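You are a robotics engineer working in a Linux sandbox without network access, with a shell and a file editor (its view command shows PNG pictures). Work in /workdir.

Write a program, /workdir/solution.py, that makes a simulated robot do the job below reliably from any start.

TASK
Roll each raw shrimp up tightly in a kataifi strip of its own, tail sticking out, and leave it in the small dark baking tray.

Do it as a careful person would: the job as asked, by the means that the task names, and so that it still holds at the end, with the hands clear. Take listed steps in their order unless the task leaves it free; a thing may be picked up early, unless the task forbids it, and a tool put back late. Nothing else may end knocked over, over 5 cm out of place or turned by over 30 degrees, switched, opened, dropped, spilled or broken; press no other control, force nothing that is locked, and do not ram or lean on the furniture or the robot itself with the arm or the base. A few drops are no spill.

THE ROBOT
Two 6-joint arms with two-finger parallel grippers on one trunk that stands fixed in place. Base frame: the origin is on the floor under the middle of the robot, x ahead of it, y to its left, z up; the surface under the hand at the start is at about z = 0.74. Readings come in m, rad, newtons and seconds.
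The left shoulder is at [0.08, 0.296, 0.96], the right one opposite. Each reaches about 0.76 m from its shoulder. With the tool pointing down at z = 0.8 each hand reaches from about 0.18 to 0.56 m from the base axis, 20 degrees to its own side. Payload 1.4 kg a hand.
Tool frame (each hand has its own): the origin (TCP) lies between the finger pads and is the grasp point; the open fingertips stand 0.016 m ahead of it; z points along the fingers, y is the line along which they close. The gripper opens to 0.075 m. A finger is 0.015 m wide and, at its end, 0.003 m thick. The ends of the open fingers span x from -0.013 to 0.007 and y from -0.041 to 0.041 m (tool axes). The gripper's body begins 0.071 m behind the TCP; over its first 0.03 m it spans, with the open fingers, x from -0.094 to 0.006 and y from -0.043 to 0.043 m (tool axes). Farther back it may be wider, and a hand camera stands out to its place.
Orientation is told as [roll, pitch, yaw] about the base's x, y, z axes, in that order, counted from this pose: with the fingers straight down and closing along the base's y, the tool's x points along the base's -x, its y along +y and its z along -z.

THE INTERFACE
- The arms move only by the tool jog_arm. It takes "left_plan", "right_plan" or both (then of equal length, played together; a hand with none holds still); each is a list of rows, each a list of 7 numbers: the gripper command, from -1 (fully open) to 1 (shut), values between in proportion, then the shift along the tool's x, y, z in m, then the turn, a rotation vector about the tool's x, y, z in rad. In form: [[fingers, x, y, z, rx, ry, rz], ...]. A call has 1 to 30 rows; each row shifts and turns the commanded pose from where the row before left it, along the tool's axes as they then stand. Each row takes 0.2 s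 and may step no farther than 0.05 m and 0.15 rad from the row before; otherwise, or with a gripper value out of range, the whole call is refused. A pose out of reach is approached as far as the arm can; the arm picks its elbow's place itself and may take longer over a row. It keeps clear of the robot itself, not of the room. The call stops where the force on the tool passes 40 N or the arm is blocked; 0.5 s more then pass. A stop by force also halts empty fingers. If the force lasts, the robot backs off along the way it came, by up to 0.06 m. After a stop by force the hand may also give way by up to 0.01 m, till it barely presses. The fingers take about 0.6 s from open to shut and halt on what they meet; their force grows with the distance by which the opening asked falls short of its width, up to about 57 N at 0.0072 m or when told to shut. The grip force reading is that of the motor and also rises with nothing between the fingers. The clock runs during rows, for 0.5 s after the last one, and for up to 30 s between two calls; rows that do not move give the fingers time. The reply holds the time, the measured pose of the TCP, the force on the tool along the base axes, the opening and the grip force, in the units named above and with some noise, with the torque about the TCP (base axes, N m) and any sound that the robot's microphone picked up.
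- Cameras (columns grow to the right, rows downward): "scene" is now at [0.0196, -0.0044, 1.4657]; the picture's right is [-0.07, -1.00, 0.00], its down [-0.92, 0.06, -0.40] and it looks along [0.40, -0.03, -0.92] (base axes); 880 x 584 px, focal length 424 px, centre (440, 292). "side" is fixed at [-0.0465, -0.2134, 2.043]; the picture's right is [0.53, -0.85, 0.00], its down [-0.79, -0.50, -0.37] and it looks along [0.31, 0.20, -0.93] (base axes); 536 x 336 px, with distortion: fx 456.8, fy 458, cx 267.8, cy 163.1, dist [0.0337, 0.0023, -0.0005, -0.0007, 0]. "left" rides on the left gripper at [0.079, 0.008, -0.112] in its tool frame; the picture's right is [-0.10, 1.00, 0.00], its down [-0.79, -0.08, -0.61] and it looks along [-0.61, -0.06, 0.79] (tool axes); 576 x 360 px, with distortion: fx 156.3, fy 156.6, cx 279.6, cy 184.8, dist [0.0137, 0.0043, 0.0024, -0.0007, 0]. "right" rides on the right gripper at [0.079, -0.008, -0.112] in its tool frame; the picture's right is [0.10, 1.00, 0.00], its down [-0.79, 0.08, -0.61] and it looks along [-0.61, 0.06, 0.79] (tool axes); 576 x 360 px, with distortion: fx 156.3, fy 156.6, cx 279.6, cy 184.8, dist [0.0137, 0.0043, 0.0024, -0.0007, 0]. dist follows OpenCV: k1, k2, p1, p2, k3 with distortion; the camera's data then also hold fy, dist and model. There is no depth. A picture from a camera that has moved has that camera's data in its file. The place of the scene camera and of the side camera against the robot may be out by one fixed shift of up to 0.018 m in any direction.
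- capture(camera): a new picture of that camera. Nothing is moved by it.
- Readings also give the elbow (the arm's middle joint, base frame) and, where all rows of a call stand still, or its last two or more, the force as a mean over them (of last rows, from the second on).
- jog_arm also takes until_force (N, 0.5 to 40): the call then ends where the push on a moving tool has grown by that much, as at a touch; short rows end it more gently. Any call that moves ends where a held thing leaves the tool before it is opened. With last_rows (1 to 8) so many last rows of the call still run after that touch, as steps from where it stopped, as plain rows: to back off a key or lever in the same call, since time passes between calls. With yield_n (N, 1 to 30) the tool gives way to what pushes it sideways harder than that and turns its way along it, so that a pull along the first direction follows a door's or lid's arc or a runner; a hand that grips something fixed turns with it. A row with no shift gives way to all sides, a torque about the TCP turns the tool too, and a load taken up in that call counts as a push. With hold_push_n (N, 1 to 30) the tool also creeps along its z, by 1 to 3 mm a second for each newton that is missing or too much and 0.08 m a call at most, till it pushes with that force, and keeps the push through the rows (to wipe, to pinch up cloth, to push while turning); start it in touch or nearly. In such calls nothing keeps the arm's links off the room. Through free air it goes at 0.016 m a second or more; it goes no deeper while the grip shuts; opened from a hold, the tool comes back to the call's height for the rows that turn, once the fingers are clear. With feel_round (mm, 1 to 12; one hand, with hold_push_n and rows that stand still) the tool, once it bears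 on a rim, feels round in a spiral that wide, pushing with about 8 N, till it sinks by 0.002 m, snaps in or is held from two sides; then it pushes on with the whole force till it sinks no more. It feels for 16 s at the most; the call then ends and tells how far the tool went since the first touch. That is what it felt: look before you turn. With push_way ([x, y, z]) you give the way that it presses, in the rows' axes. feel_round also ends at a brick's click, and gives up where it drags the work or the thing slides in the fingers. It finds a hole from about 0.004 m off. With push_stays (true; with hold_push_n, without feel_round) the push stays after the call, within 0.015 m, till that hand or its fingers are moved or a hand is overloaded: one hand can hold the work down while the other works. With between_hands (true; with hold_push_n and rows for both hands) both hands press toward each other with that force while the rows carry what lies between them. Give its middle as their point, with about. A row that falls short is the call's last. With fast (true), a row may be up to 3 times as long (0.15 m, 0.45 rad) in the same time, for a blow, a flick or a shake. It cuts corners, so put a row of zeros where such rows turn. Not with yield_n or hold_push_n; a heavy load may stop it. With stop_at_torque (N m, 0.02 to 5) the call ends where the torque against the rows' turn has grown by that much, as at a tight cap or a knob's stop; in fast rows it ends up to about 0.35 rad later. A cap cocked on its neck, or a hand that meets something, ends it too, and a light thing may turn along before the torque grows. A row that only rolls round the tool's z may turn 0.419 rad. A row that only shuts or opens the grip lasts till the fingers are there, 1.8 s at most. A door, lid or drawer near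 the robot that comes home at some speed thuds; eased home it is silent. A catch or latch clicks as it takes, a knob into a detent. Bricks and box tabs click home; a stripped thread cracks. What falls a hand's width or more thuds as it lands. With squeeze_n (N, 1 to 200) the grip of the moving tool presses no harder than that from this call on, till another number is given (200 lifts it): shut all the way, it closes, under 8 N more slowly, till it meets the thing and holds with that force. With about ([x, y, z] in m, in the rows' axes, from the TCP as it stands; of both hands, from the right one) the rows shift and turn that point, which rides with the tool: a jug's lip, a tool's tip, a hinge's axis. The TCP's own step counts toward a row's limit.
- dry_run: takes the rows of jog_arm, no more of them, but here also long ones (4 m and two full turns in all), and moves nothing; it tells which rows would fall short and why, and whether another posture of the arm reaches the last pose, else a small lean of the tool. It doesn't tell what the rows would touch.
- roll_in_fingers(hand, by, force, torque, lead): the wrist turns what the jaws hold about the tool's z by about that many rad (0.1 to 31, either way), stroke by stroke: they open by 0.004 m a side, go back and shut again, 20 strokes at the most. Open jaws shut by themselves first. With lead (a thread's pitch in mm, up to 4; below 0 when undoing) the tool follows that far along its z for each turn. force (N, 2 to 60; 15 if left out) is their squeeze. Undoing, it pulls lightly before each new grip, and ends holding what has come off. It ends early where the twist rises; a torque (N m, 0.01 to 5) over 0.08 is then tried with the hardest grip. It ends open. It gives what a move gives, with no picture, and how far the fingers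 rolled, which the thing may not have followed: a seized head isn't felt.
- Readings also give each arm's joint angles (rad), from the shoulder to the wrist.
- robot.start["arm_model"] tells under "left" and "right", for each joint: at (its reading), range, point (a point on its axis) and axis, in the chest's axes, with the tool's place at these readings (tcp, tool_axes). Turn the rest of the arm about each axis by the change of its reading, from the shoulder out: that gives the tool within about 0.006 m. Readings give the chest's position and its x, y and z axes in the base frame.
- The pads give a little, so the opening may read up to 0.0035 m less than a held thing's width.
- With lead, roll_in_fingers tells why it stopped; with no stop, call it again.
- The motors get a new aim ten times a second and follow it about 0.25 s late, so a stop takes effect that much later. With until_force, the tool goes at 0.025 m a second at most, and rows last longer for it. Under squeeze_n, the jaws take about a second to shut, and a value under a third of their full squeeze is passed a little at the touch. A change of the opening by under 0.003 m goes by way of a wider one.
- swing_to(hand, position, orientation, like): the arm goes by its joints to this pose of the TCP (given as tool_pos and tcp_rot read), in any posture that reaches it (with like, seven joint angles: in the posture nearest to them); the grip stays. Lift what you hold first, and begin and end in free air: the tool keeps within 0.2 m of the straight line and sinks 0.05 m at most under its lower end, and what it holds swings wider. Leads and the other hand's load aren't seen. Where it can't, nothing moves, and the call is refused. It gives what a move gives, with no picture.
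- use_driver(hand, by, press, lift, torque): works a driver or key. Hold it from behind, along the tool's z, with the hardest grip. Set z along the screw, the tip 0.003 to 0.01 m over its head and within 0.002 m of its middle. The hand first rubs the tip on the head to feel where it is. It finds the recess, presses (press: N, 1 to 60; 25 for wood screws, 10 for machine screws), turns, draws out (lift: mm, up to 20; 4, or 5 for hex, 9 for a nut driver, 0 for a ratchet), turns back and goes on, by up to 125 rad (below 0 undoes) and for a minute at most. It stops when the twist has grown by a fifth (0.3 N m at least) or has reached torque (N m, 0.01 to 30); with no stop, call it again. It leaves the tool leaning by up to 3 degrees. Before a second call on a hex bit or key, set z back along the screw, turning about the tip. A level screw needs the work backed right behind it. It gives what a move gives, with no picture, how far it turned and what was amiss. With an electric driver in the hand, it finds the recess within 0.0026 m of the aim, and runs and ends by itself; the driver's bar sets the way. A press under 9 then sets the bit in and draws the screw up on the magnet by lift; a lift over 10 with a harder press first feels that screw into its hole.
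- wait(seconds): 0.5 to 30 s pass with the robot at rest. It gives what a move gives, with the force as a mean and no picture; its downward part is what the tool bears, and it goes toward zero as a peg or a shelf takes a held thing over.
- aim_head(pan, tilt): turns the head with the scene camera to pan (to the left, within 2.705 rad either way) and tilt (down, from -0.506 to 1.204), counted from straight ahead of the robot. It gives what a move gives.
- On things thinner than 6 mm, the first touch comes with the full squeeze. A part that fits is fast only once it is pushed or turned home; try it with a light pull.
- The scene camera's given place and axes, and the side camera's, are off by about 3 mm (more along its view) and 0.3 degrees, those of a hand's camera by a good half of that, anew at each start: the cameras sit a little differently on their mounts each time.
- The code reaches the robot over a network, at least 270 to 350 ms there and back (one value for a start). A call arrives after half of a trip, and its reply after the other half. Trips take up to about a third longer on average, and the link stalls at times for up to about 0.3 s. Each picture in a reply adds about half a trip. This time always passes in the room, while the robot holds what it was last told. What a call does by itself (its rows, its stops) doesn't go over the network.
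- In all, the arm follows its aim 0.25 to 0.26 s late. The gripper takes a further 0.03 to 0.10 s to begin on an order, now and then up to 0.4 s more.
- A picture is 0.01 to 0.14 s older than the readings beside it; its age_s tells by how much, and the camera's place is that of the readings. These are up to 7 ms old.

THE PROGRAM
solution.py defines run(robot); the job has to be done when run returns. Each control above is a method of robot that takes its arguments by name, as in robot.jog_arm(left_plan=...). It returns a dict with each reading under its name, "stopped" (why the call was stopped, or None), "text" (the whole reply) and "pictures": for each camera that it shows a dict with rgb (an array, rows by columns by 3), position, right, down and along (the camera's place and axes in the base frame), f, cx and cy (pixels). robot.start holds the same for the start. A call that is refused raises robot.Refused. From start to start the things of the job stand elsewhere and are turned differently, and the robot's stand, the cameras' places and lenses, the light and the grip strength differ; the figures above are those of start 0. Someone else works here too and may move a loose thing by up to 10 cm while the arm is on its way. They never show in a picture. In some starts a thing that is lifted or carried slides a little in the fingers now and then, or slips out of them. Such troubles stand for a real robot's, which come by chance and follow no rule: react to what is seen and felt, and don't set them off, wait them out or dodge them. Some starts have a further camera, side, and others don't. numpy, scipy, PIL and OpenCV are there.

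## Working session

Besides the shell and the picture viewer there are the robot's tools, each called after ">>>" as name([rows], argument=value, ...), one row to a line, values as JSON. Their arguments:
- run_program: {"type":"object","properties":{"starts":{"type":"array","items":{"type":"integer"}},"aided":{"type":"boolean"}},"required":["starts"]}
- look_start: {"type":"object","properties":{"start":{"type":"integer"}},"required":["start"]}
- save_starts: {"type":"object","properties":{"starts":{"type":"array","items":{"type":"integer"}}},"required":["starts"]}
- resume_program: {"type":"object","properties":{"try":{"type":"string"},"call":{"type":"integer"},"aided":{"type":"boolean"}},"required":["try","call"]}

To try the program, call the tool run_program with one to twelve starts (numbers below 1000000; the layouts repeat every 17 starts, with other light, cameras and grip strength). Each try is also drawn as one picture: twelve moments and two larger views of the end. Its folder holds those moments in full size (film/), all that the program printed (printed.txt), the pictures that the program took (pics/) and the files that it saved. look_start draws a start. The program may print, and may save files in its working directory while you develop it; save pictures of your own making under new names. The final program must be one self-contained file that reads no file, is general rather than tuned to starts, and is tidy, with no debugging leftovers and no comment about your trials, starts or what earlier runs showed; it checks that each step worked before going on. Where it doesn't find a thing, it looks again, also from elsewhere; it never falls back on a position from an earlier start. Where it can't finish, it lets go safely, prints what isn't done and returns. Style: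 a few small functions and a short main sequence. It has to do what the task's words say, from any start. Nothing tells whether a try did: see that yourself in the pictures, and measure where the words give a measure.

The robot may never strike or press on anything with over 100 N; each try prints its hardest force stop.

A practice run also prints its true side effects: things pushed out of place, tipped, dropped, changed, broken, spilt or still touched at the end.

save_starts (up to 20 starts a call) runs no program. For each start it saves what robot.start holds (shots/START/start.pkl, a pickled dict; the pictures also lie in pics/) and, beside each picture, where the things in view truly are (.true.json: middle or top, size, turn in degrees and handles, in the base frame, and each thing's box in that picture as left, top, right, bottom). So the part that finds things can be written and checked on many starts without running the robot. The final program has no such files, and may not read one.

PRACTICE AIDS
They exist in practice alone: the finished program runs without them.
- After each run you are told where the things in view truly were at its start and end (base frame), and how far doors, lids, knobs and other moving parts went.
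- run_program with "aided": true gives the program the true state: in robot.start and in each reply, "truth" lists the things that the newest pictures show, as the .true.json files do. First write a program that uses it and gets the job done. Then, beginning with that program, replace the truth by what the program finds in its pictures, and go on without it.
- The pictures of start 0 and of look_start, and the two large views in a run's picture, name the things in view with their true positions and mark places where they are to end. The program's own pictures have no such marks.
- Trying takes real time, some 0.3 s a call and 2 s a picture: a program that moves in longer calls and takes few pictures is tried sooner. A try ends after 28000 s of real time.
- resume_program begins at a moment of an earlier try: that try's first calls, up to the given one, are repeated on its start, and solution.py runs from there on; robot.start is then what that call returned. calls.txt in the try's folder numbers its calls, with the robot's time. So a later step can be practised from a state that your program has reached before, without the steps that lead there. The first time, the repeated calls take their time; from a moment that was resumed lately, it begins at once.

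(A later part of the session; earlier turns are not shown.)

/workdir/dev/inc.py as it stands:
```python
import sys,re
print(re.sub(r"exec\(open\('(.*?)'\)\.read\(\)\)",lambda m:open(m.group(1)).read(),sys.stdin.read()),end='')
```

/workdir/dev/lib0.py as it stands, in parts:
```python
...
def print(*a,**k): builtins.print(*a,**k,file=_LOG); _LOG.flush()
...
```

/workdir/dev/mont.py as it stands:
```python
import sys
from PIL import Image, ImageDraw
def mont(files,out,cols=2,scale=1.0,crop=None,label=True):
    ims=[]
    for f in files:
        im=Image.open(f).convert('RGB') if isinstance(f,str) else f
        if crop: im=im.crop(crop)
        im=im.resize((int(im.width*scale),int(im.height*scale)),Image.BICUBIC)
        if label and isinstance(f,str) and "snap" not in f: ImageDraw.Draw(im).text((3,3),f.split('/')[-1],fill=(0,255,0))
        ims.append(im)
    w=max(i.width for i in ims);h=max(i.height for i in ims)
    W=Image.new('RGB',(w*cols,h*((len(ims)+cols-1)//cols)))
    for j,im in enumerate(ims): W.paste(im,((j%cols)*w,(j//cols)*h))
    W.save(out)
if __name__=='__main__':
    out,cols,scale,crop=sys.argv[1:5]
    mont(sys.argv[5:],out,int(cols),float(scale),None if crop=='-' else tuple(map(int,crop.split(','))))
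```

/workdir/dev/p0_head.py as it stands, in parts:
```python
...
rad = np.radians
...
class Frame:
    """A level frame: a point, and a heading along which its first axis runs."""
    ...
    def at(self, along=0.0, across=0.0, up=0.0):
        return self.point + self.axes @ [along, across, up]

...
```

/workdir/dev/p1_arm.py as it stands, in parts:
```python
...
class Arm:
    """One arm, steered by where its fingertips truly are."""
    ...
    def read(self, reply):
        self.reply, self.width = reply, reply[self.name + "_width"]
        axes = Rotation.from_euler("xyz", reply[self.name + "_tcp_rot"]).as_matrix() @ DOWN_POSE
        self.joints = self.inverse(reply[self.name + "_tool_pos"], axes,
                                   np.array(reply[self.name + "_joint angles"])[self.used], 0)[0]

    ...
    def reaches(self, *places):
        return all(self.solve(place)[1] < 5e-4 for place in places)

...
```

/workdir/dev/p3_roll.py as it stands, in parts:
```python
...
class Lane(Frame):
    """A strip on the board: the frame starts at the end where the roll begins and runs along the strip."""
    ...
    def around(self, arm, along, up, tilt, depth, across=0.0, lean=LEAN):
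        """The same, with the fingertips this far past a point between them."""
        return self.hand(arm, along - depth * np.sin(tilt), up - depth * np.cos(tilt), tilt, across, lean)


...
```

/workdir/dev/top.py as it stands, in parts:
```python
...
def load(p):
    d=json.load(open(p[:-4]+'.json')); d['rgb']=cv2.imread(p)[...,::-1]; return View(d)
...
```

```bash
cd /workdir; for n in 12 46 23 32 24 40; do echo == $n; cut -c1-150 runs/031_start$n/log.txt | grep -v '^cal\|^laid\| raised\|^adjusted' | sed -E 's/ +/ /g; s/\[ /[/g' | awk -v n=$n '/\|/{c++; if(c>5 && n!=46 && n!=23 && n!=12) next} {print}'; done; python3 dev/mont.py v/a.png 7 0.7 - $(ls runs/031_start{46,23,32,40}/snap*.png)
```

```text
== 12
tray z -2.2 t0 -5 roll 1.0 stroked True
folded w12 tip87,42 F-2 s73,1,13 y2 t106 a201 r30 o2 L156,-1,1
snug w26 tip77,16 F1 s78,2,17 y2 t132 a218 r23 o1 L151,-2,1
rest w17 tip143,52 F-1 s110,7,15 y9 t135 a325 r13 o-0 L119,-6,1
STOP right stopped in row 13 (right hand): the force on the tool passed its limit at 49 N (the readings are from after the stop); the commanded pose i
pinched w25 tip111,5 F6 s115,5,15 y7 t126 a346 r12 o-0 L114,-5,1
over tray w25 tip36,25 F1 s41,3,36 y-4 t120 a299 r31 o-6 L94,-13,4 [12. 3. 14.]
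left w31 tip30,36 F-2 s9,2,13 y-3 t140 a266 r35 o-6 L115,-21,4
tip24,16 F2 g24.1 L108,-19,4 | s3,-0,17 y-1 t113 a281 r30 o-5 L109,-19,4
tip22,14 F1 g25.2 L96,-13,4 | s5,-3,19 y4 t87 a292 r23 o-1 L99,-14,4
tip22,15 F2 g23.7 L86,-10,4 | s9,-6,20 y6 t58 a323 r16 o1 L85,-10,4
tip22,14 F2 g27.8 L69,-10,4 | s13,-6,18 y6 t22 a21 r14 o1 L68,-9,4
tip23,15 F1 g31.9 L55,-7,4 | s12,-6,16 y6 t5 a58 r16 o-1 L58,-8,4
tip25,18 F2 g30.0 L46,-5,4 | s9,-8,18 y6 t31 a93 r17 o-1 L48,-5,4
tip22,17 F2 g27.3 L35,-3,4 | s7,-10,18 y6 t63 a141 r14 o0 L36,-4,4
tip21,15 F1 g27.4 L22,-3,4 | s8,-12,18 y2 t93 a183 r17 o2 L22,-3,4
tip24,15 F1 g29.8 L2,-1,3 | s7,-15,20 y9 t142 a250 r16 o6 L4,-1,3
end w70 tip8,44 F2 s7,-15,20 y9 t142 a250 r16 o6 L4,-1,3
== 46
tray z -2.6 t0 -5 roll 1.0 stroked False
folded w12 tip85,43 F-1 s66,0,13 y2 t49 a231 r25 o2 L164,0,1
STOP right stopped in row 17 (right hand): the force on the tool passed its limit at 47 N (the readings are from after the stop); the commanded pose i
pinched w25 tip67,10 F6 s75,0,15 y2 t82 a231 r18 o3 L154,-0,1
over tray w25 tip29,25 F1 s33,8,29 y0 t75 a223 r21 o3 L148,-13,1 [6. 8. 7.]
left w31 tip27,36 F-2 s10,5,16 y0 t54 a213 r20 o3 L157,-19,18
tip20,15 F1 g25.1 L148,-14,13 | s10,3,16 y2 t79 a264 r22 o4 L149,-14,12
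tip20,16 F1 g25.0 L144,-10,7 | s9,1,17 y0 t102 a281 r19 o2 L145,-10,7
tip20,15 F1 g24.0 L132,-6,7 | s8,-2,20 y4 t125 a314 r18 o3 L137,-6,7
tip19,15 F1 g24.5 L123,-3,7 | s21,-2,17 y4 t171 a18 r11 o2 L118,-5,7
tip26,17 F4 g29.4 L98,-6,7 | s13,-1,16 y6 t133 a92 r15 o1 L99,-6,7
tip22,17 F2 g29.9 L87,0,7 | s12,-6,17 y6 t115 a117 r16 o4 L92,0,7
tip23,18 F1 g26.4 L80,3,7 | s12,-8,17 y7 t83 a151 r17 o6 L82,2,7
tip21,15 F2 g25.4 L70,7,7 | s12,-13,20 y6 t54 a188 r15 o8 L71,7,7
tip20,15 F2 g25.2 L58,10,7 | s15,-15,19 y6 t13 a246 r16 o10 L56,8,7
tip24,16 F4 g28.0 L36,9,7 | s10,-19,24 y11 t35 a316 r17 o12 L40,11,7
tip21,16 F2 g27.1 L24,11,7 | s12,-20,26 y4 t62 a349 r17 o11 L27,10,7
tip21,16 F1 g25.6 L10,10,6 | s18,-22,22 y2 t99 a38 r16 o8 L9,8,5
tip19,15 F2 g27.4 L-5,8,5 | s18,-22,20 y7 t126 a75 r16 o7 L-3,6,4
end w70 tip19,41 F2 s18,-22,20 y7 t126 a75 r16 o7 L-3,6,4
== 23
tray z -0.4 t0 -15 roll 1.0 stroked False
folded w12 tip93,40 F-2 s68,0,13 y3 t2 a257 r22 o1 L166,-2,1
pinched w26 tip77,14 F1 s76,1,15 y2 t37 a288 r16 o1 L158,-2,1
over tray w27 tip28,21 F2 s27,1,24 y-6 t37 a294 r19 o0 L142,-0,-2 [-1. 1. 2.]
left w33 tip23,33 F-1 s10,-0,13 y0 t5 a262 r19 o1 L160,-3,11
tip19,18 F7 g25.9 L147,-5,8 | s10,2,15 y0 t36 a307 r18 o4 L149,-5,8
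tip18,17 F7 g25.2 L137,-4,1 | s17,3,16 y-6 t74 a1 r13 o3 L134,-5,1
tip18,16 F1 g26.5 L121,-5,1 | s19,3,14 y0 t107 a63 r11 o3 L121,-4,1
tip19,17 F1 g29.0 L106,-7,1 | s20,4,14 y-3 t141 a102 r12 o5 L108,-5,1
tip20,17 F2 g27.9 L95,-1,1 | s18,2,13 y2 t169 a163 r12 o4 L94,-1,1
tip20,17 F1 g28.7 L79,-0,1 | s17,1,13 y0 t134 a205 r12 o4 L80,-0,1
tip21,17 F2 g29.4 L65,7,1 | s18,-7,14 y2 t89 a253 r10 o9 L65,7,1
tip21,16 F0 g31.9 L51,3,1 | s16,-5,17 y0 t57 a293 r9 o9 L53,3,1
tip23,20 F1 g28.2 L38,1,1 | s13,-5,20 y0 t21 a338 r10 o9 L40,1,1
tip20,17 F1 g28.5 L16,4,1 | s20,-5,18 y0 t23 a55 r10 o10 L16,3,1
tip21,17 F2 g33.4 L-8,4,1 | s21,-5,16 y0 t82 a127 r11 o10 L-8,5,1
end w70 tip22,39 F2 s21,-5,16 y0 t82 a127 r11 o10 L-8,5,1
== 32
tray z -3.0 t0 -5 roll 0.3 stroked False
folded w12 tip91,44 F-2 s66,1,13 y1 t1 a236 r31 o-1 L164,-1,1
STOP right stopped in row 17 (right hand): the force on the tool passed its limit at 65 N (the readings are from after the stop); the commanded pose i
pinched w24 tip70,6 F-2 s74,3,17 y2 t31 a330 r15 o1 L156,-3,1
over tray w26 tip24,27 F0 s27,8,34 y-1 t32 a326 r18 o-1 L142,-10,1 [-1. 8. 12.]
left w32 tip23,38 F-2 s12,7,16 y-3 t1 a293 r18 o-1 L157,-18,14
tip17,21 F2 g24.1 L151,-19,15 | s9,10,16 y2 t26 a300 r19 o1 L152,-20,14
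tip19,17 F1 g25.9 L144,-20,12 | s9,13,16 y0 t25 a298 r21 o-1 L150,-23,12
tip19,18 F3 g24.8 L145,-24,9 | s10,15,16 y2 t31 a298 r22 o1 L146,-25,8
tip19,16 F2 g23.8 L139,-27,5 | s10,19,15 y4 t43 a297 r20 o-0 L143,-29,4
tip20,15 F2 g23.8 L134,-31,4 | s12,23,15 y6 t49 a297 r21 o2 L136,-32,4
empty w2 tip14,15 F1 s15,32,16 y7 t54 a298 r21 o5 L129,-40,4
empty w0 tip14,14 F0 s15,32,16 y11 t54 a301 r21 o5 L129,-40,4
empty w0 tip15,15 F1 s14,32,16 y9 t50 a300 r21 o5 L129,-40,4
empty w0 tip13,13 F0 s14,32,16 y9 t51 a301 r20 o5 L129,-41,4
empty w0 tip13,14 F1 s13,32,16 y9 t51 a300 r21 o5 L129,-41,4
empty w0 tip13,15 F2 s12,32,15 y11 t50 a296 r20 o6 L129,-41,4
empty w0 tip13,14 F0 s12,32,16 y11 t50 a300 r21 o6 L129,-41,4
empty w0 tip12,15 F0 s12,32,16 y11 t49 a301 r21 o6 L129,-41,4
empty w0 tip12,14 F0 s12,33,15 y11 t50 a296 r20 o5 L129,-42,4
end w70 tip10,38 F-1 s12,32,16 y11 t50 a302 r20 o6 L129,-41,4
== 24
tray z -1.2 t0 -15 roll 0.3 stroked False
folded w12 tip84,44 F-3 s60,3,11 y-13 t154 a62 r21 o-29 L168,-5,1
pinched w21 tip67,14 F2 s70,4,14 y-11 t167 a83 r29 o-24 L158,-6,1
over tray w21 tip25,18 F1 s28,4,18 y-4 t168 a47 r19 o27 L157,31,15 [2. 4. -1.]
left w27 tip18,31 F-2 s17,7,29 y-5 t127 a339 r20 o24 L161,5,15
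empty w19 tip16,15 F3 s15,-3,13 y-1 t114 a90 r10 o45 L165,15,14
empty w19 tip17,15 F4 s16,-5,14 y-4 t110 a90 r7 o47 L165,17,15
empty w0 tip23,20 F12 s27,-8,11 y-6 t53 a84 r21 o63 L152,20,13
empty w0 tip12,13 F2 s27,-11,11 y-8 t49 a87 r22 o65 L151,23,13
empty w0 tip11,12 F1 s40,-14,11 y-22 t0 a88 r38 o69 L135,26,13
empty w0 tip11,13 F-0 s41,-15,11 y-24 t0 a89 r41 o69 L132,26,13
empty w0 tip11,12 F2 s40,-15,11 y-24 t0 a89 r41 o69 L132,26,13
empty w0 tip11,12 F0 s40,-15,11 y-24 t0 a89 r41 o69 L132,26,13
empty w0 tip10,12 F1 s40,-15,11 y-24 t0 a89 r42 o70 L131,27,13
empty w0 tip10,12 F0 s40,-15,11 y-24 t0 a89 r43 o70 L131,27,13
empty w0 tip11,11 F-0 s40,-15,11 y-24 t0 a89 r43 o70 L130,27,13
empty w0 tip11,13 F0 s42,-15,11 y-29 t0 a89 r45 o70 L128,27,13
empty w0 tip10,12 F0 s42,-15,11 y-29 t0 a89 r45 o70 L128,27,13
empty w0 tip10,13 F2 s41,-16,11 y-29 t0 a89 r45 o71 L127,27,13
empty w0 tip11,11 F-0 s41,-16,11 y-29 t0 a89 r45 o71 L127,27,13
end w70 tip38,40 F-1 s41,-16,11 y-29 t0 a89 r45 o71 L127,27,13
== 40
tray z -0.4 t0 -5 roll 0.3 stroked False
folded w12 tip100,40 F-1 s75,1,13 y4 t5 a261 r29 o3 L160,-2,1
pinched w25 tip84,15 F1 s87,5,19 y2 t40 a331 r18 o1 L149,-6,1
over tray w26 tip26,21 F0 s21,3,25 y-4 t40 a328 r19 o-0 L146,-6,12 [-7. 3. 4.]
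left w32 tip22,34 F-2 s8,3,13 y2 t7 a289 r18 o1 L154,-11,13
tip18,15 F1 g25.3 L145,-11,12 | s8,3,14 y4 t9 a299 r18 o2 L152,-11,11
tip19,15 F2 g25.4 L143,-11,8 | s8,3,14 y4 t1 a301 r19 o2 L149,-10,8
tip18,16 F2 g24.6 L139,-9,1 | s8,3,15 y4 t9 a306 r17 o2 L146,-9,1
tip19,15 F2 g25.0 L132,-6,1 | s5,-0,15 y2 t6 a299 r18 o5 L143,-5,1
tip17,20 F11 g24.3 L139,-5,1 | s7,2,12 y0 t12 a288 r16 o5 L144,-6,1
end w70 tip13,39 F2 s10,16,12 y-1 t76 a272 r18 o8 L140,-19,1
```

View /workdir/v/a.png

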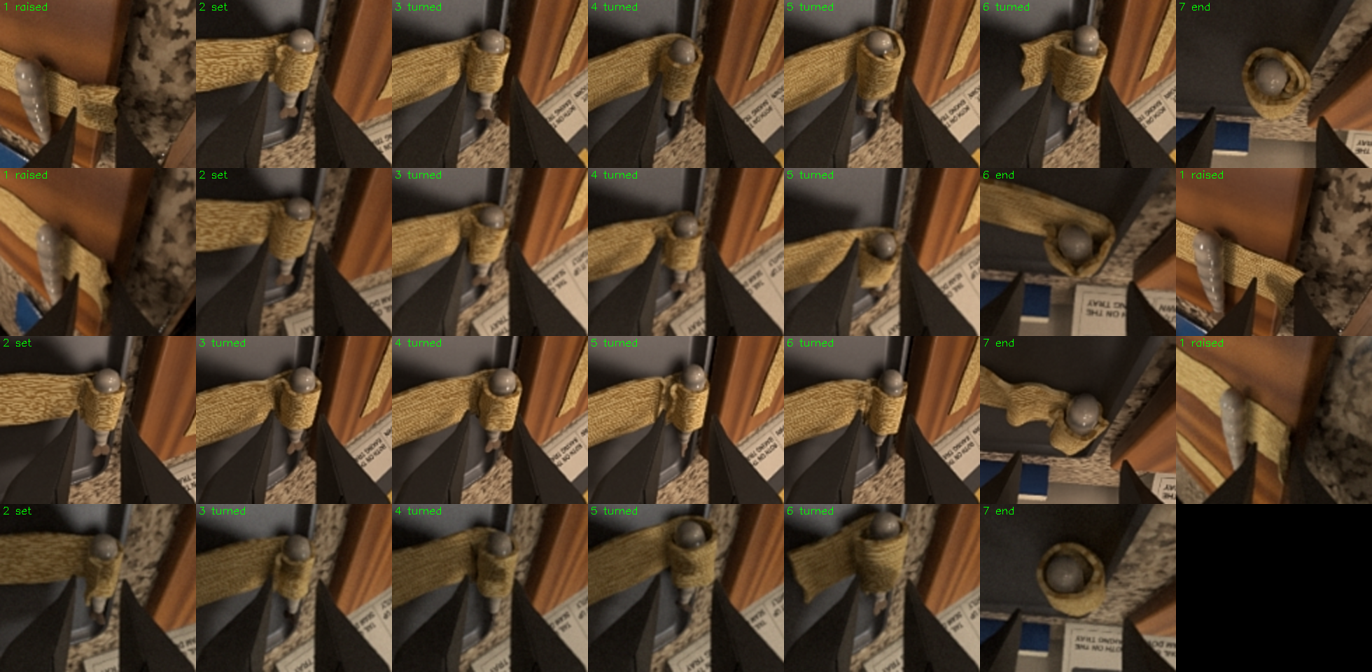

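```bash
cd /workdir; grep -h 'STOP\|raised\|adjusted' runs/031_start41/log.txt runs/030_start15/log.txt runs/031_start24/log.txt runs/031_start40/log.txt runs/031_start23/log.txt| cut -c1-230 | sed -E 's/ +/ /g'; cat > /tmp/r5.py <<'E'
import pickle,sys,glob,json
exec(open('/workdir/dev/p0_head.py').read()+open('/workdir/dev/p1_arm.py').read()+open('/workdir/dev/p3_roll.py').read())
class R: start=pickle.load(open('/workdir/shots/0/start.pkl','rb'))
a=Arm(R,'right')
for n in range(17):
    T=[t for f in glob.glob(f'/workdir/shots/{n}/pics/*.true.json') for t in json.load(open(f))['things']]
    tr=[t for t in T if 'top' in t]; bd=[t for t in T if 'board' in t['name']][0]
    if not tr: print(n,'no tray'); continue
    tray=Frame(tr[0]['top'],0); s='%2d edge %.3f tray %s'%(n,bd['centre'][0]-.13,tr[0]['top'][:2])
    for way in(1,-1):
        ln=Lane(tray.at(-way*0.102),0 if way>0 else np.pi,0.744,way); s+=' | way%d'%way
        for lean in(10,20):
            ok=[t for t in range(-50,56,5) if a.reaches(ln.around(a,0.016+0.016*rad(t+10),0.016,rad(t),0,0,rad(lean)))]; s+=' %s'%((min(ok),max(ok)) if ok else None,)
    print(s)
E
python3 /tmp/r5.py
```

```text
adjusted 1 w34 tip66,46 F-2 s64,3,13 y0 t0 a78 r65 o-3 L167,-3,1
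1 raised t135 w23.6 e [-2.3 2.9 -2.7] F [-1 1 -2] shr [76 2 13] y0 t0 ends [14 3 -5] [243 -4 1]
STOP right stopped in row 17 (right hand): the force on the tool passed its limit at 48 N (the readings are from after the stop); the commanded pose is now the measured one []
adjusted 2 w34 tip65,46 F-2 s65,-0,13 y3 t0 a78 r66 o0 L166,0,1
1 raised t153 w24.2 e [-2.7 2.6 -2.6] F [ 1 0 -2] shr [76 3 13] y1 t0 ends [12 3 -2] [242 -3 1]
adjusted 2 w34 tip67,46 F-3 s65,4,11 y-12 t147 a66 r25 o-29 L164,-5,1
1 raised t169 w24.4 e [-0.2 1.3 -0.9] F [ 0 2 -3] shr [63 1 11] y-13 t146 ends [ 42 -25 1] [228 -1 1]
adjusted 1 w35 tip66,46 F-3 s67,0,13 y0 t1 a78 r70 o-0 L163,-0,1
1 raised t132 w27.4 e [-1.6 2.5 -1.7] F [-1 0 -4] shr [73 4 13] y-1 t1 ends [7 2 9] [236 -1 1]
adjusted 0 w34 tip65,46 F-1 s64,-0,13 y3 t1 a78 r65 o0 L166,0,1
1 raised t121 w27.9 e [-1.8 1.4 -1.8] F [-1 0 -4] shr [69 3 13] y3 t1 ends [ 7 -3 -1] [235 -1 1]
 0 edge 0.233 tray [0.34, -0.235] | way1 (-15, 50) (-15, 50) | way-1 (-25, 55) (-25, 50)
 1 edge 0.385 tray [0.49, -0.285] | way1 (-50, 25) (-50, 25) | way-1 (0, 55) (0, 55)
 2 edge 0.361 tray [0.49, -0.385] | way1 (-50, 25) (-20, 25) | way-1 (0, 55) (5, 55)
 3 edge 0.226 tray [0.39, -0.235] | way1 (-25, 40) (-25, 45) | way-1 (-15, 55) (-20, 55)
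 4 edge 0.242 tray [0.39, -0.285] | way1 (-25, 40) (-25, 40) | way-1 (-20, 55) (-15, 55)
 5 edge 0.271 tray [0.44, -0.335] | way1 (-35, 35) (-40, 30) | way-1 (-10, 55) (-10, 55)
 6 edge 0.287 tray [0.44, -0.335] | way1 (-35, 35) (-40, 30) | way-1 (-10, 55) (-10, 55)
 7 edge 0.334 tray [0.49, -0.385] | way1 (-50, 25) (-20, 25) | way-1 (0, 55) (5, 55)
 8 edge 0.271 tray [0.39, -0.335] | way1 (-25, 40) (-30, 40) | way-1 (-15, 55) (-15, 55)
 9 edge 0.274 tray [0.39, -0.335] | way1 (-25, 40) (-30, 40) | way-1 (-15, 55) (-15, 55)
10 edge 0.223 tray [0.39, -0.335] | way1 (-25, 40) (-30, 40) | way-1 (-15, 55) (-15, 55)
11 edge 0.300 tray [0.44, -0.335] | way1 (-35, 35) (-40, 30) | way-1 (-10, 55) (-10, 55)
12 edge 0.313 tray [0.44, -0.185] | way1 (-50, 35) (-40, 35) | way-1 (-10, 55) (-10, 55)
13 edge 0.258 tray [0.39, -0.185] | way1 (-35, 40) (-30, 45) | way-1 (-15, 55) (-20, 55)
14 edge 0.232 tray [0.39, -0.335] | way1 (-25, 40) (-30, 40) | way-1 (-15, 55) (-15, 55)
15 edge 0.327 tray [0.49, -0.285] | way1 (-50, 25) (-50, 25) | way-1 (0, 55) (0, 55)
16 edge 0.196 tray [0.34, -0.285] | way1 (-15, 50) (-15, 50) | way-1 (-25, 50) (-25, 50)
```

```bash
cd /workdir; grep -rh "dry_run" runs/*/calls.txt | head -3; grep -rl "dry_run" dev runs/*/solution.py | head; grep -h -i "short\|refus" runs/01*/log.txt runs/01*/printed.txt runs/02*/log.txt 2>/dev/null | cut -c1-330 | sort | uniq -c | sort -rn | head -8; head -12 runs/031_start23/calls.txt | cut -c1-200; cat runs/031_start23/printed.txt | head -5
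```

```text
5 8.2 s dry_run
6 8.6 s dry_run
7 8.9 s dry_run
dev/old/e3.py
runs/004_start1/solution.py
      7 STOP left None ["left hand out of reach, approached as far as the arm can: row 1 (row 1: the arm would meet the robot's body; short by 0.008 m and 0.07 rad)"]
      6 STOP left None ["left hand out of reach, approached as far as the arm can: row 1 (row 1: the arm would meet the robot's body; short by 0.006 m and 0.035 rad)"]
      5 STOP left None ["left hand out of reach, approached as far as the arm can: row 1 (row 1: the arm would meet the robot's body; short by 0.008 m and 0.087 rad)"]
      4 STOP left None ["left hand out of reach, approached as far as the arm can: row 1 (row 1: the arm would meet the robot's body; short by 0.009 m and 0.07 rad)"]
      4 STOP left None ["left hand out of reach, approached as far as the arm can: row 1 (row 1: the arm would meet the robot's body; short by 0.004 m and 0.017 rad)"]
      3 STOP left None ["left hand out of reach, approached as far as the arm can: row 3 (row 3: the arm would meet the robot's body; short by 0.004 m and 0.0 rad)"]
      3 STOP left None ["left hand out of reach, approached as far as the arm can: row 2 (row 2: the arm would meet the robot's body; short by 0.003 m and 0.0 rad)"]
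      3 STOP left None ["left hand out of reach, approached as far as the arm can: row 1 (row 1: the arm would meet the robot's body; short by 0.007 m and 0.017 rad)"]
1 2.6 s jog_arm
2 5.0 s jog_arm
3 6.3 s aim_head
4 6.5 s capture
5 11.5 s jog_arm
6 11.8 s capture
7 14.4 s jog_arm
8 14.7 s capture
9 18.1 s jog_arm
10 18.4 s capture
11 21.4 s jog_arm
12 21.6 s capture
```

```bash
cd /workdir; ls dev; cat dev/b.sh; cat dev/p0_head.py
```

```text
an1.py
an2.py
an3.py
an4.py
an5.py
b.sh
cal1.py
cal2.py
cal3.py
cal4.py
cal5.py
cam.py
common.py
dbg.py
e11.py
e12.py
e13.py
e14.py
e15.py
e16.py
e17.py
e18.py
e19.py
e20.py
e21.py
e22.py
e23.py
fake.py
fit.py
inc.py
lay.py
lib0.py
mont.py
old
p0_head.py
p1_arm.py
p3_roll.py
reach.py
reach2.py
reach3.py
roll1.py
see.sh
tab.py
top.py
variant.txt
cd /workdir/dev; cat p0_head.py p1_arm.py $(ls p2_*.py 2>/dev/null) p3_roll.py dbg.py $1.py | python3 inc.py > ../solution.py; shift; [ -n "$1" ] && python3 fake.py "$@" && tail -${TL:-5} /tmp/f/log.txt
"""Roll each shrimp up in its own kataifi strip and leave the rolls in the baking tray."""
import cv2
import numpy as np
from scipy import ndimage
from scipy.spatial.transform import Rotation

rad = np.radians
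UP = np.array([0.0, 0.0, 1.0])
DOWN_POSE = np.diag([-1.0, 1.0, -1.0])
TIP = np.array([-0.003, 0.0, 0.016])       # middle of the fingertips in the tool frame
OPEN = 0.075
WRIST_LAG = np.array([0, 0, 0, 0.45, 0.45, 0.45])          # in rows, behind the big joints
STICTION = rad([0.08, 0.2, 0.15, 0.5, 0.5, 0.5])
LEAST_ELBOW = rad(28)
ERROR_SPREAD = np.repeat([0.01, 0.06, 0.012, 0.001, 0.003], 3)   # big joints, wrist, base, camera place, camera turn

COUNTER_Z, BOARD_Z = 0.740, 0.762
BOARD_SIZE = np.array([0.26, 0.30])
STRIP_LENGTH, STRIP_WIDTH, STRIP_THICK = 0.23, 0.038, 0.002
SHRIMP_LENGTH, SHRIMP_RADIUS = 0.095, 0.0105
LEAN = rad(10)


# ---------------------------------------------------------------- geometry

def turn(vector):
    return Rotation.from_rotvec(vector).as_matrix()


def turn_of(matrix):
    return Rotation.from_matrix(matrix).as_rotvec()


def unit(vector):
    return vector / np.linalg.norm(vector, axis=-1, keepdims=True)


def heading(angle):
    return np.array([np.cos(angle), np.sin(angle), 0.0])


def wrapped(angle, period=2 * np.pi):
    return (angle + period / 2) % period - period / 2


def squared_up(matrix):
    u, _, vt = np.linalg.svd(matrix)
    return u @ vt


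def pose(point, yaw, tilt=0.0, lean=0.0):
    """Fingertip place and attitude: tilt leans the hand along its closing line, lean toward its camera."""
    return np.array([*point, yaw, tilt, lean], float)


def raised(place, by):
    return place + np.r_[UP * by, 0, 0, 0]


def attitude(place):
    return Rotation.from_euler("ZXY", [place[3], -place[4], -place[5]]).as_matrix() @ DOWN_POSE


class Frame:
    """A level frame: a point, and a heading along which its first axis runs."""

    def __init__(self, point, yaw):
        self.point, self.yaw = np.array(point, float), float(yaw)
        self.axes = turn(UP * yaw)

    def at(self, along=0.0, across=0.0, up=0.0):
        return self.point + self.axes @ [along, across, up]

    def local(self, points):
        return (points - self.point) @ self.axes


class View:
    """A picture with the place and the lens of its camera."""

    def __init__(self, picture):
        self.rgb = np.asarray(picture["rgb"], np.float32)
        self.position = np.array(picture["position"], float)
        self.axes = squared_up(np.array([picture["right"], picture["down"], picture["along"]], float).T)
        self.lens = np.array([[picture["f"], 0, picture["cx"]], [0, picture.get("fy", picture["f"]), picture["cy"]],
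                              [0, 0, 1]], float)
        self.distortion = np.array(picture.get("dist", np.zeros(5)), float)

    def pixels(self, points):
        x, y, z = np.moveaxis((points - self.position) @ self.axes, -1, 0)
        x, y = (np.clip(v / np.maximum(z, 1e-4), -3, 3) for v in (x, y))
        k1, k2, p1, p2, k3 = self.distortion
        r2 = x * x + y * y
        gain = 1 + r2 * (k1 + r2 * (k2 + r2 * k3))
        x, y = x * gain + 2 * p1 * x * y + p2 * (r2 + 2 * x * x), y * gain + p1 * (r2 + 2 * y * y) + 2 * p2 * x * y
        return np.stack([x, y], -1) * self.lens.diagonal()[:2] + self.lens[:2, 2]

    def rays(self, pixels):
        """Directions through these pixels, in the camera's own axes."""
        flat = cv2.undistortPoints(np.float64(pixels).reshape(-1, 1, 2), self.lens, self.distortion)[:, 0]
        return np.c_[flat, np.ones(len(flat))]

    def colours(self, points):
        """Colours seen at a grid of points; black outside the picture."""
        return cv2.remap(self.rgb, self.pixels(points).astype(np.float32), None, cv2.INTER_LINEAR)


def grid(frame, along, across, cell):
    """Points of a level grid in this frame, between the given bounds."""
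    a, b = np.meshgrid(np.arange(*along, cell), np.arange(*across, cell), indexing="ij")
    return frame.point + a[..., None] * frame.axes[:, 0] + b[..., None] * frame.axes[:, 1]


def redness(rgb):
    return np.log((rgb[..., 0] + 4) / (rgb[..., 1] + 4))


def board_corners(board, margin=0.0):
    return np.array([board.at(*(BOARD_SIZE / 2 + margin) * signs) for signs in ((-1, -1), (1, -1), (1, 1), (-1, 1))])


def board_edges(view, board, reach):
    """Where the wood ends within so many pixels of the board's sides: their numbers, and rays in the camera's axes."""
    wood = view.colours(grid(board, (-0.1, 0.1), (-0.12, 0.12), 0.005)).reshape(-1, 3)
    ratio = np.exp(0.45 * np.percentile(redness(wood[wood[:, 0] >= min(40, wood[:, 0].max())]), 60))
    picture = cv2.GaussianBlur(view.rgb, (0, 0), 0.7)
    picture = picture[..., 0] - ratio * picture[..., 1]
    corners, steps, sides, pixels = board_corners(board), np.arange(-reach - 5, reach + 5.1, 0.5), [], [np.zeros((0, 2))]
    for side, (start, end) in enumerate(zip(corners, np.roll(corners, -1, 0))):
        if np.cross(end - start, view.position - start)[2] < -0.001:
            continue                       # seen from outside, the board's flank blurs its edge
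        line = view.pixels(start + np.linspace(0.04, 0.96, 60)[:, None] * (end - start))
        outward = unit(np.gradient(line, axis=0) + 1e-9) @ [[0, 1], [-1, 0]]
        spots = line[:, None] + steps[:, None] * outward[:, None]
        red = ndimage.map_coordinates(picture, spots[..., ::-1].transpose(2, 0, 1), order=1, cval=np.nan)
        spans = np.lib.stride_tricks.sliding_window_view(red, 21, axis=1)
        inner, outer = spans[..., 2:8].mean(2), spans[..., 13:].mean(2)
        beyond = np.fmax.accumulate(outer[:, ::-1], axis=1)[:, ::-1]
        drop = np.nan_to_num(inner - np.clip(outer + beyond, 0, None) + (spans[..., 9] - spans[..., 11]) / 2)
        for row, best in enumerate(drop.argmax(1)):
            high, low = inner[row, best], outer[row, best]
            if drop[row, best] > 8 and high > 8 and low < 0.25 * high and beyond[row, best] < 0.5 * high:
                past = np.clip((spans[row, best, 5:16] - low) / (high - low), 0, 1).sum() - 5.5
                sides.append(side)
                pixels.append(spots[row, best + 10][None] + 0.5 * past * outward[row])
    return np.array(sides, int), unit(view.rays(np.vstack(pixels))) if sides else np.zeros((0, 3))


def edge_misses(position, axes, sides, rays, board):
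    """The angles by which these rays of a camera pass their sides of the board."""
    corners = board_corners(board) - position
    return np.sum(rays @ axes.T * unit(np.cross(np.roll(corners, -1, 0), corners))[sides], axis=1)


def robust_fit(misses, values, spread, scales):
    """The values that make most misses small; spread tells how far from zero each is expected."""
    for scale in scales:
        now = misses(values)
        slopes = np.array([misses(values + 1e-6 * e) - now for e in np.eye(len(values))]).T / 1e-6
        weights = 1 / (1 + (now / scale) ** 2) ** 2 / 0.025 ** 2
        values = values - np.linalg.solve(slopes.T @ (slopes * weights[:, None]) + np.diag(spread ** -2.0),
                                          slopes.T @ (weights * now) + values / spread ** 2)
    return values
```

```bash
cd /workdir; cat dev/p1_arm.py; cat dev/p3_roll.py
```

```text
# ---------------------------------------------------------------- the arms

class Arm:
    """One arm, steered by where its fingertips truly are."""

    def __init__(self, robot, name):
        self.robot, self.name = robot, name
        self.side = 1 if name == "left" else -1
        model, chest = robot.start["arm_model"][name], np.array(robot.start["chest position"])
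        self.used = np.linalg.norm(model["axis"], axis=1) > 0.5
        self.zero, self.limits, self.axes = (np.array(model[k])[self.used] for k in ("at", "range", "axis"))
        self.pivots = np.array(model["point"])[self.used] + chest
        self.tool = np.array(model["tcp"]) + chest, squared_up(np.array(model["tool_axes"]).T)
        self.lever = self.forward(np.array([0, 0.4, 1.5, 1.24, 1.57, 0]))[2][:3, 3:]
        self.error = np.zeros(15)          # true minus read, in the order of ERROR_SPREAD
        self.sightings = []                # joint angles, with the board's outline as seen from there
        self.sag = np.zeros(6)             # commanded minus reached joint angles
        self.opening = OPEN
        self.read(robot.start)
        self.restart()
        view, (point, axes) = View(robot.start["pictures"][name]), self.aim
        self.mount = axes.T @ (view.position - point), axes.T @ view.axes

    def read(self, reply):
        self.reply, self.width = reply, reply[self.name + "_width"]
        axes = Rotation.from_euler("xyz", reply[self.name + "_tcp_rot"]).as_matrix() @ DOWN_POSE
        self.joints = self.inverse(reply[self.name + "_tool_pos"], axes,
                                   np.array(reply[self.name + "_joint angles"])[self.used], 0)[0]

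    def restart(self):
        """Go on from the measured pose, which a stop makes the commanded one."""
        self.aim = self.forward(self.joints)[:2]
        self.goal, self.going = self.joints, np.zeros(6)
        self.place = self.true_place(self.joints)

    def forward(self, joints):
        """TCP, tool axes and Jacobian at these joint angles."""
        axes, shift, hinges, pivots = np.eye(3), np.zeros(3), [], []
        for axis, pivot, step in zip(self.axes, self.pivots, turn(unit(self.axes) * (joints - self.zero)[:, None])):
            hinges.append(axes @ axis)
            pivots.append(axes @ pivot + shift)
            axes = axes @ step
            shift = pivots[-1] - axes @ pivot
        point = axes @ self.tool[0] + shift
        return point, axes @ self.tool[1], np.c_[np.cross(hinges, point - pivots), hinges].T

    def inverse(self, point, axes, joints, margin):
        """Joint angles for a TCP pose, this far inside their limits, and by how much they miss it."""
        weight = np.repeat([1.0, 0.2], 3)
        for _ in range(30):
            here, turned, jacobian = self.forward(joints)
            miss = weight * np.r_[point - here, turn_of(axes @ turned.T)]
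            if np.linalg.norm(miss) < 1e-5:
                break
            jacobian = jacobian * weight[:, None]
            step = np.linalg.solve(jacobian.T @ jacobian + 1e-5 * np.eye(6), jacobian.T @ miss)
            joints = joints + step * min(1.0, 0.3 / np.abs(step).max())
            if margin:
                joints = np.clip(joints, self.limits[:, 0] + margin, self.limits[:, 1] - margin)
                joints[2] = max(joints[2], LEAST_ELBOW)
        return joints, np.linalg.norm(miss)

    def solve(self, place, seed=None):
        """Joint readings that bring the fingertips to this pose, and by how much they miss it."""
        if seed is None:
            swing = -self.side * np.arctan2(*(place[:3] - self.pivots[0])[1::-1])
            seed = np.array([swing, 0.6, 1.5, 0.9, 1.5, wrapped(self.side * place[3] + swing)])
        axes, offset = attitude(place), self.error[:6]
        joints, miss = self.inverse(place[:3] - axes @ TIP - self.base_shift(self.error), axes, seed + offset, 0.1)
        return joints - offset, miss

    def reaches(self, *places):
        return all(self.solve(place)[1] < 5e-4 for place in places)

    def base_shift(self, error):
        """Wrist errors turn the hand but hardly shift the fingertips while they point down; this makes up for it."""
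        return error[6:9] - self.lever @ error[3:6]

    def true_tool(self, joints, error):
        point, axes, _ = self.forward(joints + error[:6])
        return point + self.base_shift(error), axes

    def true_camera(self, joints, error):
        point, axes = self.true_tool(joints, error)
        return point + axes @ (self.mount[0] + error[9:12]), axes @ turn(error[12:]) @ self.mount[1]

    def true_place(self, joints):
        point, axes = self.true_tool(joints, self.error)
        yaw, tilt, lean = Rotation.from_matrix(axes @ DOWN_POSE).as_euler("ZXY")
        expected = self.side * (joints[5] - joints[0])
        return pose(point + axes @ TIP, expected + wrapped(yaw - expected), -tilt, -lean)

    def rows(self, goals, widths, fast):
        """Rows that lead each joint by its lag and friction, so that the fingertips keep to the path."""
        goals = np.vstack([goals[:1], goals, goals[-1:], goals[-1:]])
        speeds = (goals[1:-1] - goals[:-2]) * 0.5 if fast else (goals[2:] - goals[:-2]) / 2
        goals = goals[1:-1] if fast else (goals[2:] + 4 * goals[1:-1] + goals[:-2]) / 6
        rows = []
        for goal, speed, width in zip(goals, speeds, widths + widths[-1:]):
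            self.going = np.clip(self.going + speed / STICTION, -1, 1)
            point, axes, _ = self.forward(goal + WRIST_LAG * speed + STICTION * self.going + self.sag)
            shift, swing = self.aim[1].T @ (point - self.aim[0]), turn_of(self.aim[1].T @ axes)
            parts = int(max(np.linalg.norm(shift) / 0.049, np.linalg.norm(swing) / 0.148) / (3 if fast else 1)) + 1
            for part in range(parts):
                piece = turn(swing * part / parts).T @ shift / parts
                rows.append([float(1 - 2 * width / OPEN), *map(float, piece), *map(float, swing / parts)])
            self.aim = point, axes
        return rows

    def play(self, rows, **options):
        self.read(self.robot.jog_arm(**{self.name + "_plan": rows}, **options))
        if self.reply["stopped"] or "short" in self.reply["text"]:
            note("STOP", self.name, self.reply["stopped"], [l for l in self.reply["text"].split("\n") if "short" in l])
            self.restart()
            return False
        return True

    def follow(self, goals, widths, free, fast=False):
        """Play these joint goals and openings, one for each row. True if nothing stopped the arm."""
        self.goal, self.opening, first = goals[-1], widths[-1], 0
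        while first < len(goals) - 1:
            count, before = 28, (self.aim, self.going)
            while len(rows := self.rows(goals[first:first + count + 1], widths[first:first + count + 1], fast)) > 30:
                count, (self.aim, self.going) = count - 1, before
            if not self.play(rows, fast=fast):
                return False
            first += count
        if free:
            self.sag += 0.25 * np.clip(self.goal - self.joints, -0.02, 0.02)
        return True

    def move(self, *places, opening=None, step=0.02, swing=0.07, free=False, fast=False):
        """Move along straight legs through these poses; an opening of 0 keeps the grip shut."""
        goals, widths = [self.goal], [self.opening]
        for place, width in zip(places, np.broadcast_to(self.opening if opening is None else opening, len(places))):
            leg, before = place - self.place, widths[-1]
            leg[3] = wrapped(leg[3])
            count = int(np.ceil(max(np.linalg.norm(leg[:3]) / step, np.linalg.norm(leg[3:]) / swing, 1e-9)))
            for share in np.arange(1, count + 1) / count:
                goals.append(self.solve(self.place + share * leg, goals[-1])[0])
                widths.append(before + share * (width - before) if before else width)
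            self.place = place
        return self.follow(np.array(goals), widths, free, fast)

    def travel(self, place, opening=None):
        """Go to a pose through free air, by the joints."""
        goal = self.solve(place)[0]
        count = int(max(np.abs(goal - self.goal).max() / 0.11, np.linalg.norm((place - self.place)[:3]) / 0.04)) + 2
        self.place = place
        return self.follow(np.linspace(self.goal, goal, count + 1),
                           [self.opening if opening is None else opening] * (count + 1), True)

    def feel(self, place):
        """Lower the hand from this pose in small steps until it bears on something; returns the true pose there."""
        self.move(place, free=True)
        idle = self.reply[self.name + "_wrist_force"][2]
        for depth in np.arange(0.002, 0.03, 0.002):
            if not self.move(raised(place, -depth)) or self.reply[self.name + "_wrist_force"][2] > idle + 7:
                break
        return self.true_place(self.joints)

    def grip(self, opening, force=200):
        """Set the opening; 0 shuts with this force. Returns the width reached."""
        self.opening = opening
        self.play([[1 - 2 * opening / OPEN] + [0.0] * 6] * 2, squeeze_n=force)
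        return self.width

    def look(self):
        """A new view from the hand's camera, put at the place where that camera truly is."""
        view = View(self.robot.capture(camera=self.name)["pictures"][self.name])
        axes = view.axes @ self.mount[1].T
        self.joints = self.inverse(view.position - axes @ self.mount[0], axes, self.joints, 0)[0]
        view.position, view.axes = self.true_camera(self.joints, self.error)
        return view

    def learn_from(self, view, board):
        """Refit the arm's errors to all its views of the board. Returns how many edge points of this view fit."""
        self.sightings.append((self.joints, view))
        for reach in (35, 15, 8, 4) if len(self.sightings) < 4 else (10, 4):
            edges = []
            for joints, seen in self.sightings:
                seen.position, seen.axes = self.true_camera(joints, self.error)
                edges.append((joints, board_edges(seen, board, reach)))

            def misses(error):
                return np.concatenate([edge_misses(*self.true_camera(j, error), *found, board) for j, found in edges])

            self.error = robust_fit(misses, self.error, ERROR_SPREAD, np.geomspace(reach / 150, reach / 600, 4))
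        self.place = self.true_place(self.goal)
        view.position, view.axes = self.true_camera(self.joints, self.error)
        return np.sum(np.abs(edge_misses(view.position, view.axes, *edges[-1][1], board)) < 0.012)


# ---------------------------------------------------------------- rolling

class Lane(Frame):
    """A strip on the board: the frame starts at the end where the roll begins and runs along the strip."""

    def __init__(self, point, yaw, floor=BOARD_Z, way=None):
        super().__init__([*point[:2], floor], yaw)
        self.way = way or np.sign(np.cos(yaw))        # 1 when the roll runs away from the robot

    def hand(self, arm, along, up, tilt=0.0, across=0.0, lean=LEAN):
        """Pose of a hand that closes along the strip and leans by tilt the way the roll runs."""
        yaw = wrapped(self.yaw - arm.side * self.way * np.pi / 2)
        return pose(self.at(along, across, up), yaw, arm.side * self.way * tilt, lean)

    def back_finger(self, arm, along, up, tilt, opening, lean=LEAN):
        """The same, told by the tip of the finger that trails."""
        return self.hand(arm, along + opening / 2 * np.cos(tilt), up - opening / 2 * np.sin(tilt), tilt, lean=lean)

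    def around(self, arm, along, up, tilt, depth, across=0.0, lean=LEAN):
        """The same, with the fingertips this far past a point between them."""
        return self.hand(arm, along - depth * np.sin(tilt), up - depth * np.cos(tilt), tilt, across, lean)


def scoop_end(arm, lane, overhang, tilt=rad(-45)):
    """Pinch the end that overhangs the board from below. Returns how far along the strip it is held."""
    opening, edge = max(0.024, 0.013 / np.sin(-tilt)), overhang - 0.005
    arm.travel(lane.back_finger(arm, -0.012, 0.05, tilt, opening), opening)
    arm.move(lane.back_finger(arm, -0.007, 0.01, tilt, opening), free=True)
    arm.move(lane.back_finger(arm, -0.007, -0.008, tilt, opening), lane.back_finger(arm, edge, -0.008, tilt, opening),
             lane.back_finger(arm, edge, 0.005, tilt, opening), step=0.004)
    snap(arm, "raised")
    widths = np.linspace(opening, 0, 6)
    arm.move(*[lane.back_finger(arm, edge, 0.005, tilt, w) for w in widths], opening=widths)
    return edge, tilt


def pinch_end(arm, lane):
    """Pinch up the end that lies flat on the board. Returns how far along the strip it is held."""
    tilt, opening, lean = rad(-5), 0.02, rad(5)
    arm.travel(lane.back_finger(arm, -0.007, 0.05, tilt, opening, lean), opening)
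    arm.move(lane.back_finger(arm, -0.007, 0.008, tilt, opening, lean), free=True)
    arm.move(lane.back_finger(arm, -0.007, 0.0, tilt, opening, lean), step=0.003)
    snap(arm, "down")
    widths = np.linspace(opening, 0, 8)
    arm.move(*[lane.back_finger(arm, 0.013 - w, 0.0, tilt, w, lean) for w in widths], opening=widths)
    return 0.011, tilt


def fold_over(arm, lane, held, first_tilt, last_tilt, along):
    """Carry the pinched end up and over the shrimp, which lies this far along the strip."""
    radius, path = SHRIMP_RADIUS + STRIP_THICK / 2, []
    for angle in rad(np.arange(25, 216, 10)):
        free = along - held - radius * angle - 0.002
        tilt = np.interp(angle, rad([45, 190]), [first_tilt, last_tilt])
        path.append(lane.hand(arm, along - radius * np.sin(angle) - free * np.cos(angle),
                              radius * (1 - np.cos(angle)) + free * np.sin(angle) + 0.003, tilt))
    arm.move(*path, step=0.008)
    arm.grip(0.012)
    arm.move(path[-1] + np.r_[lane.axes @ [0.008, 0, 0.025], 0, 0, 0], step=0.008)
```

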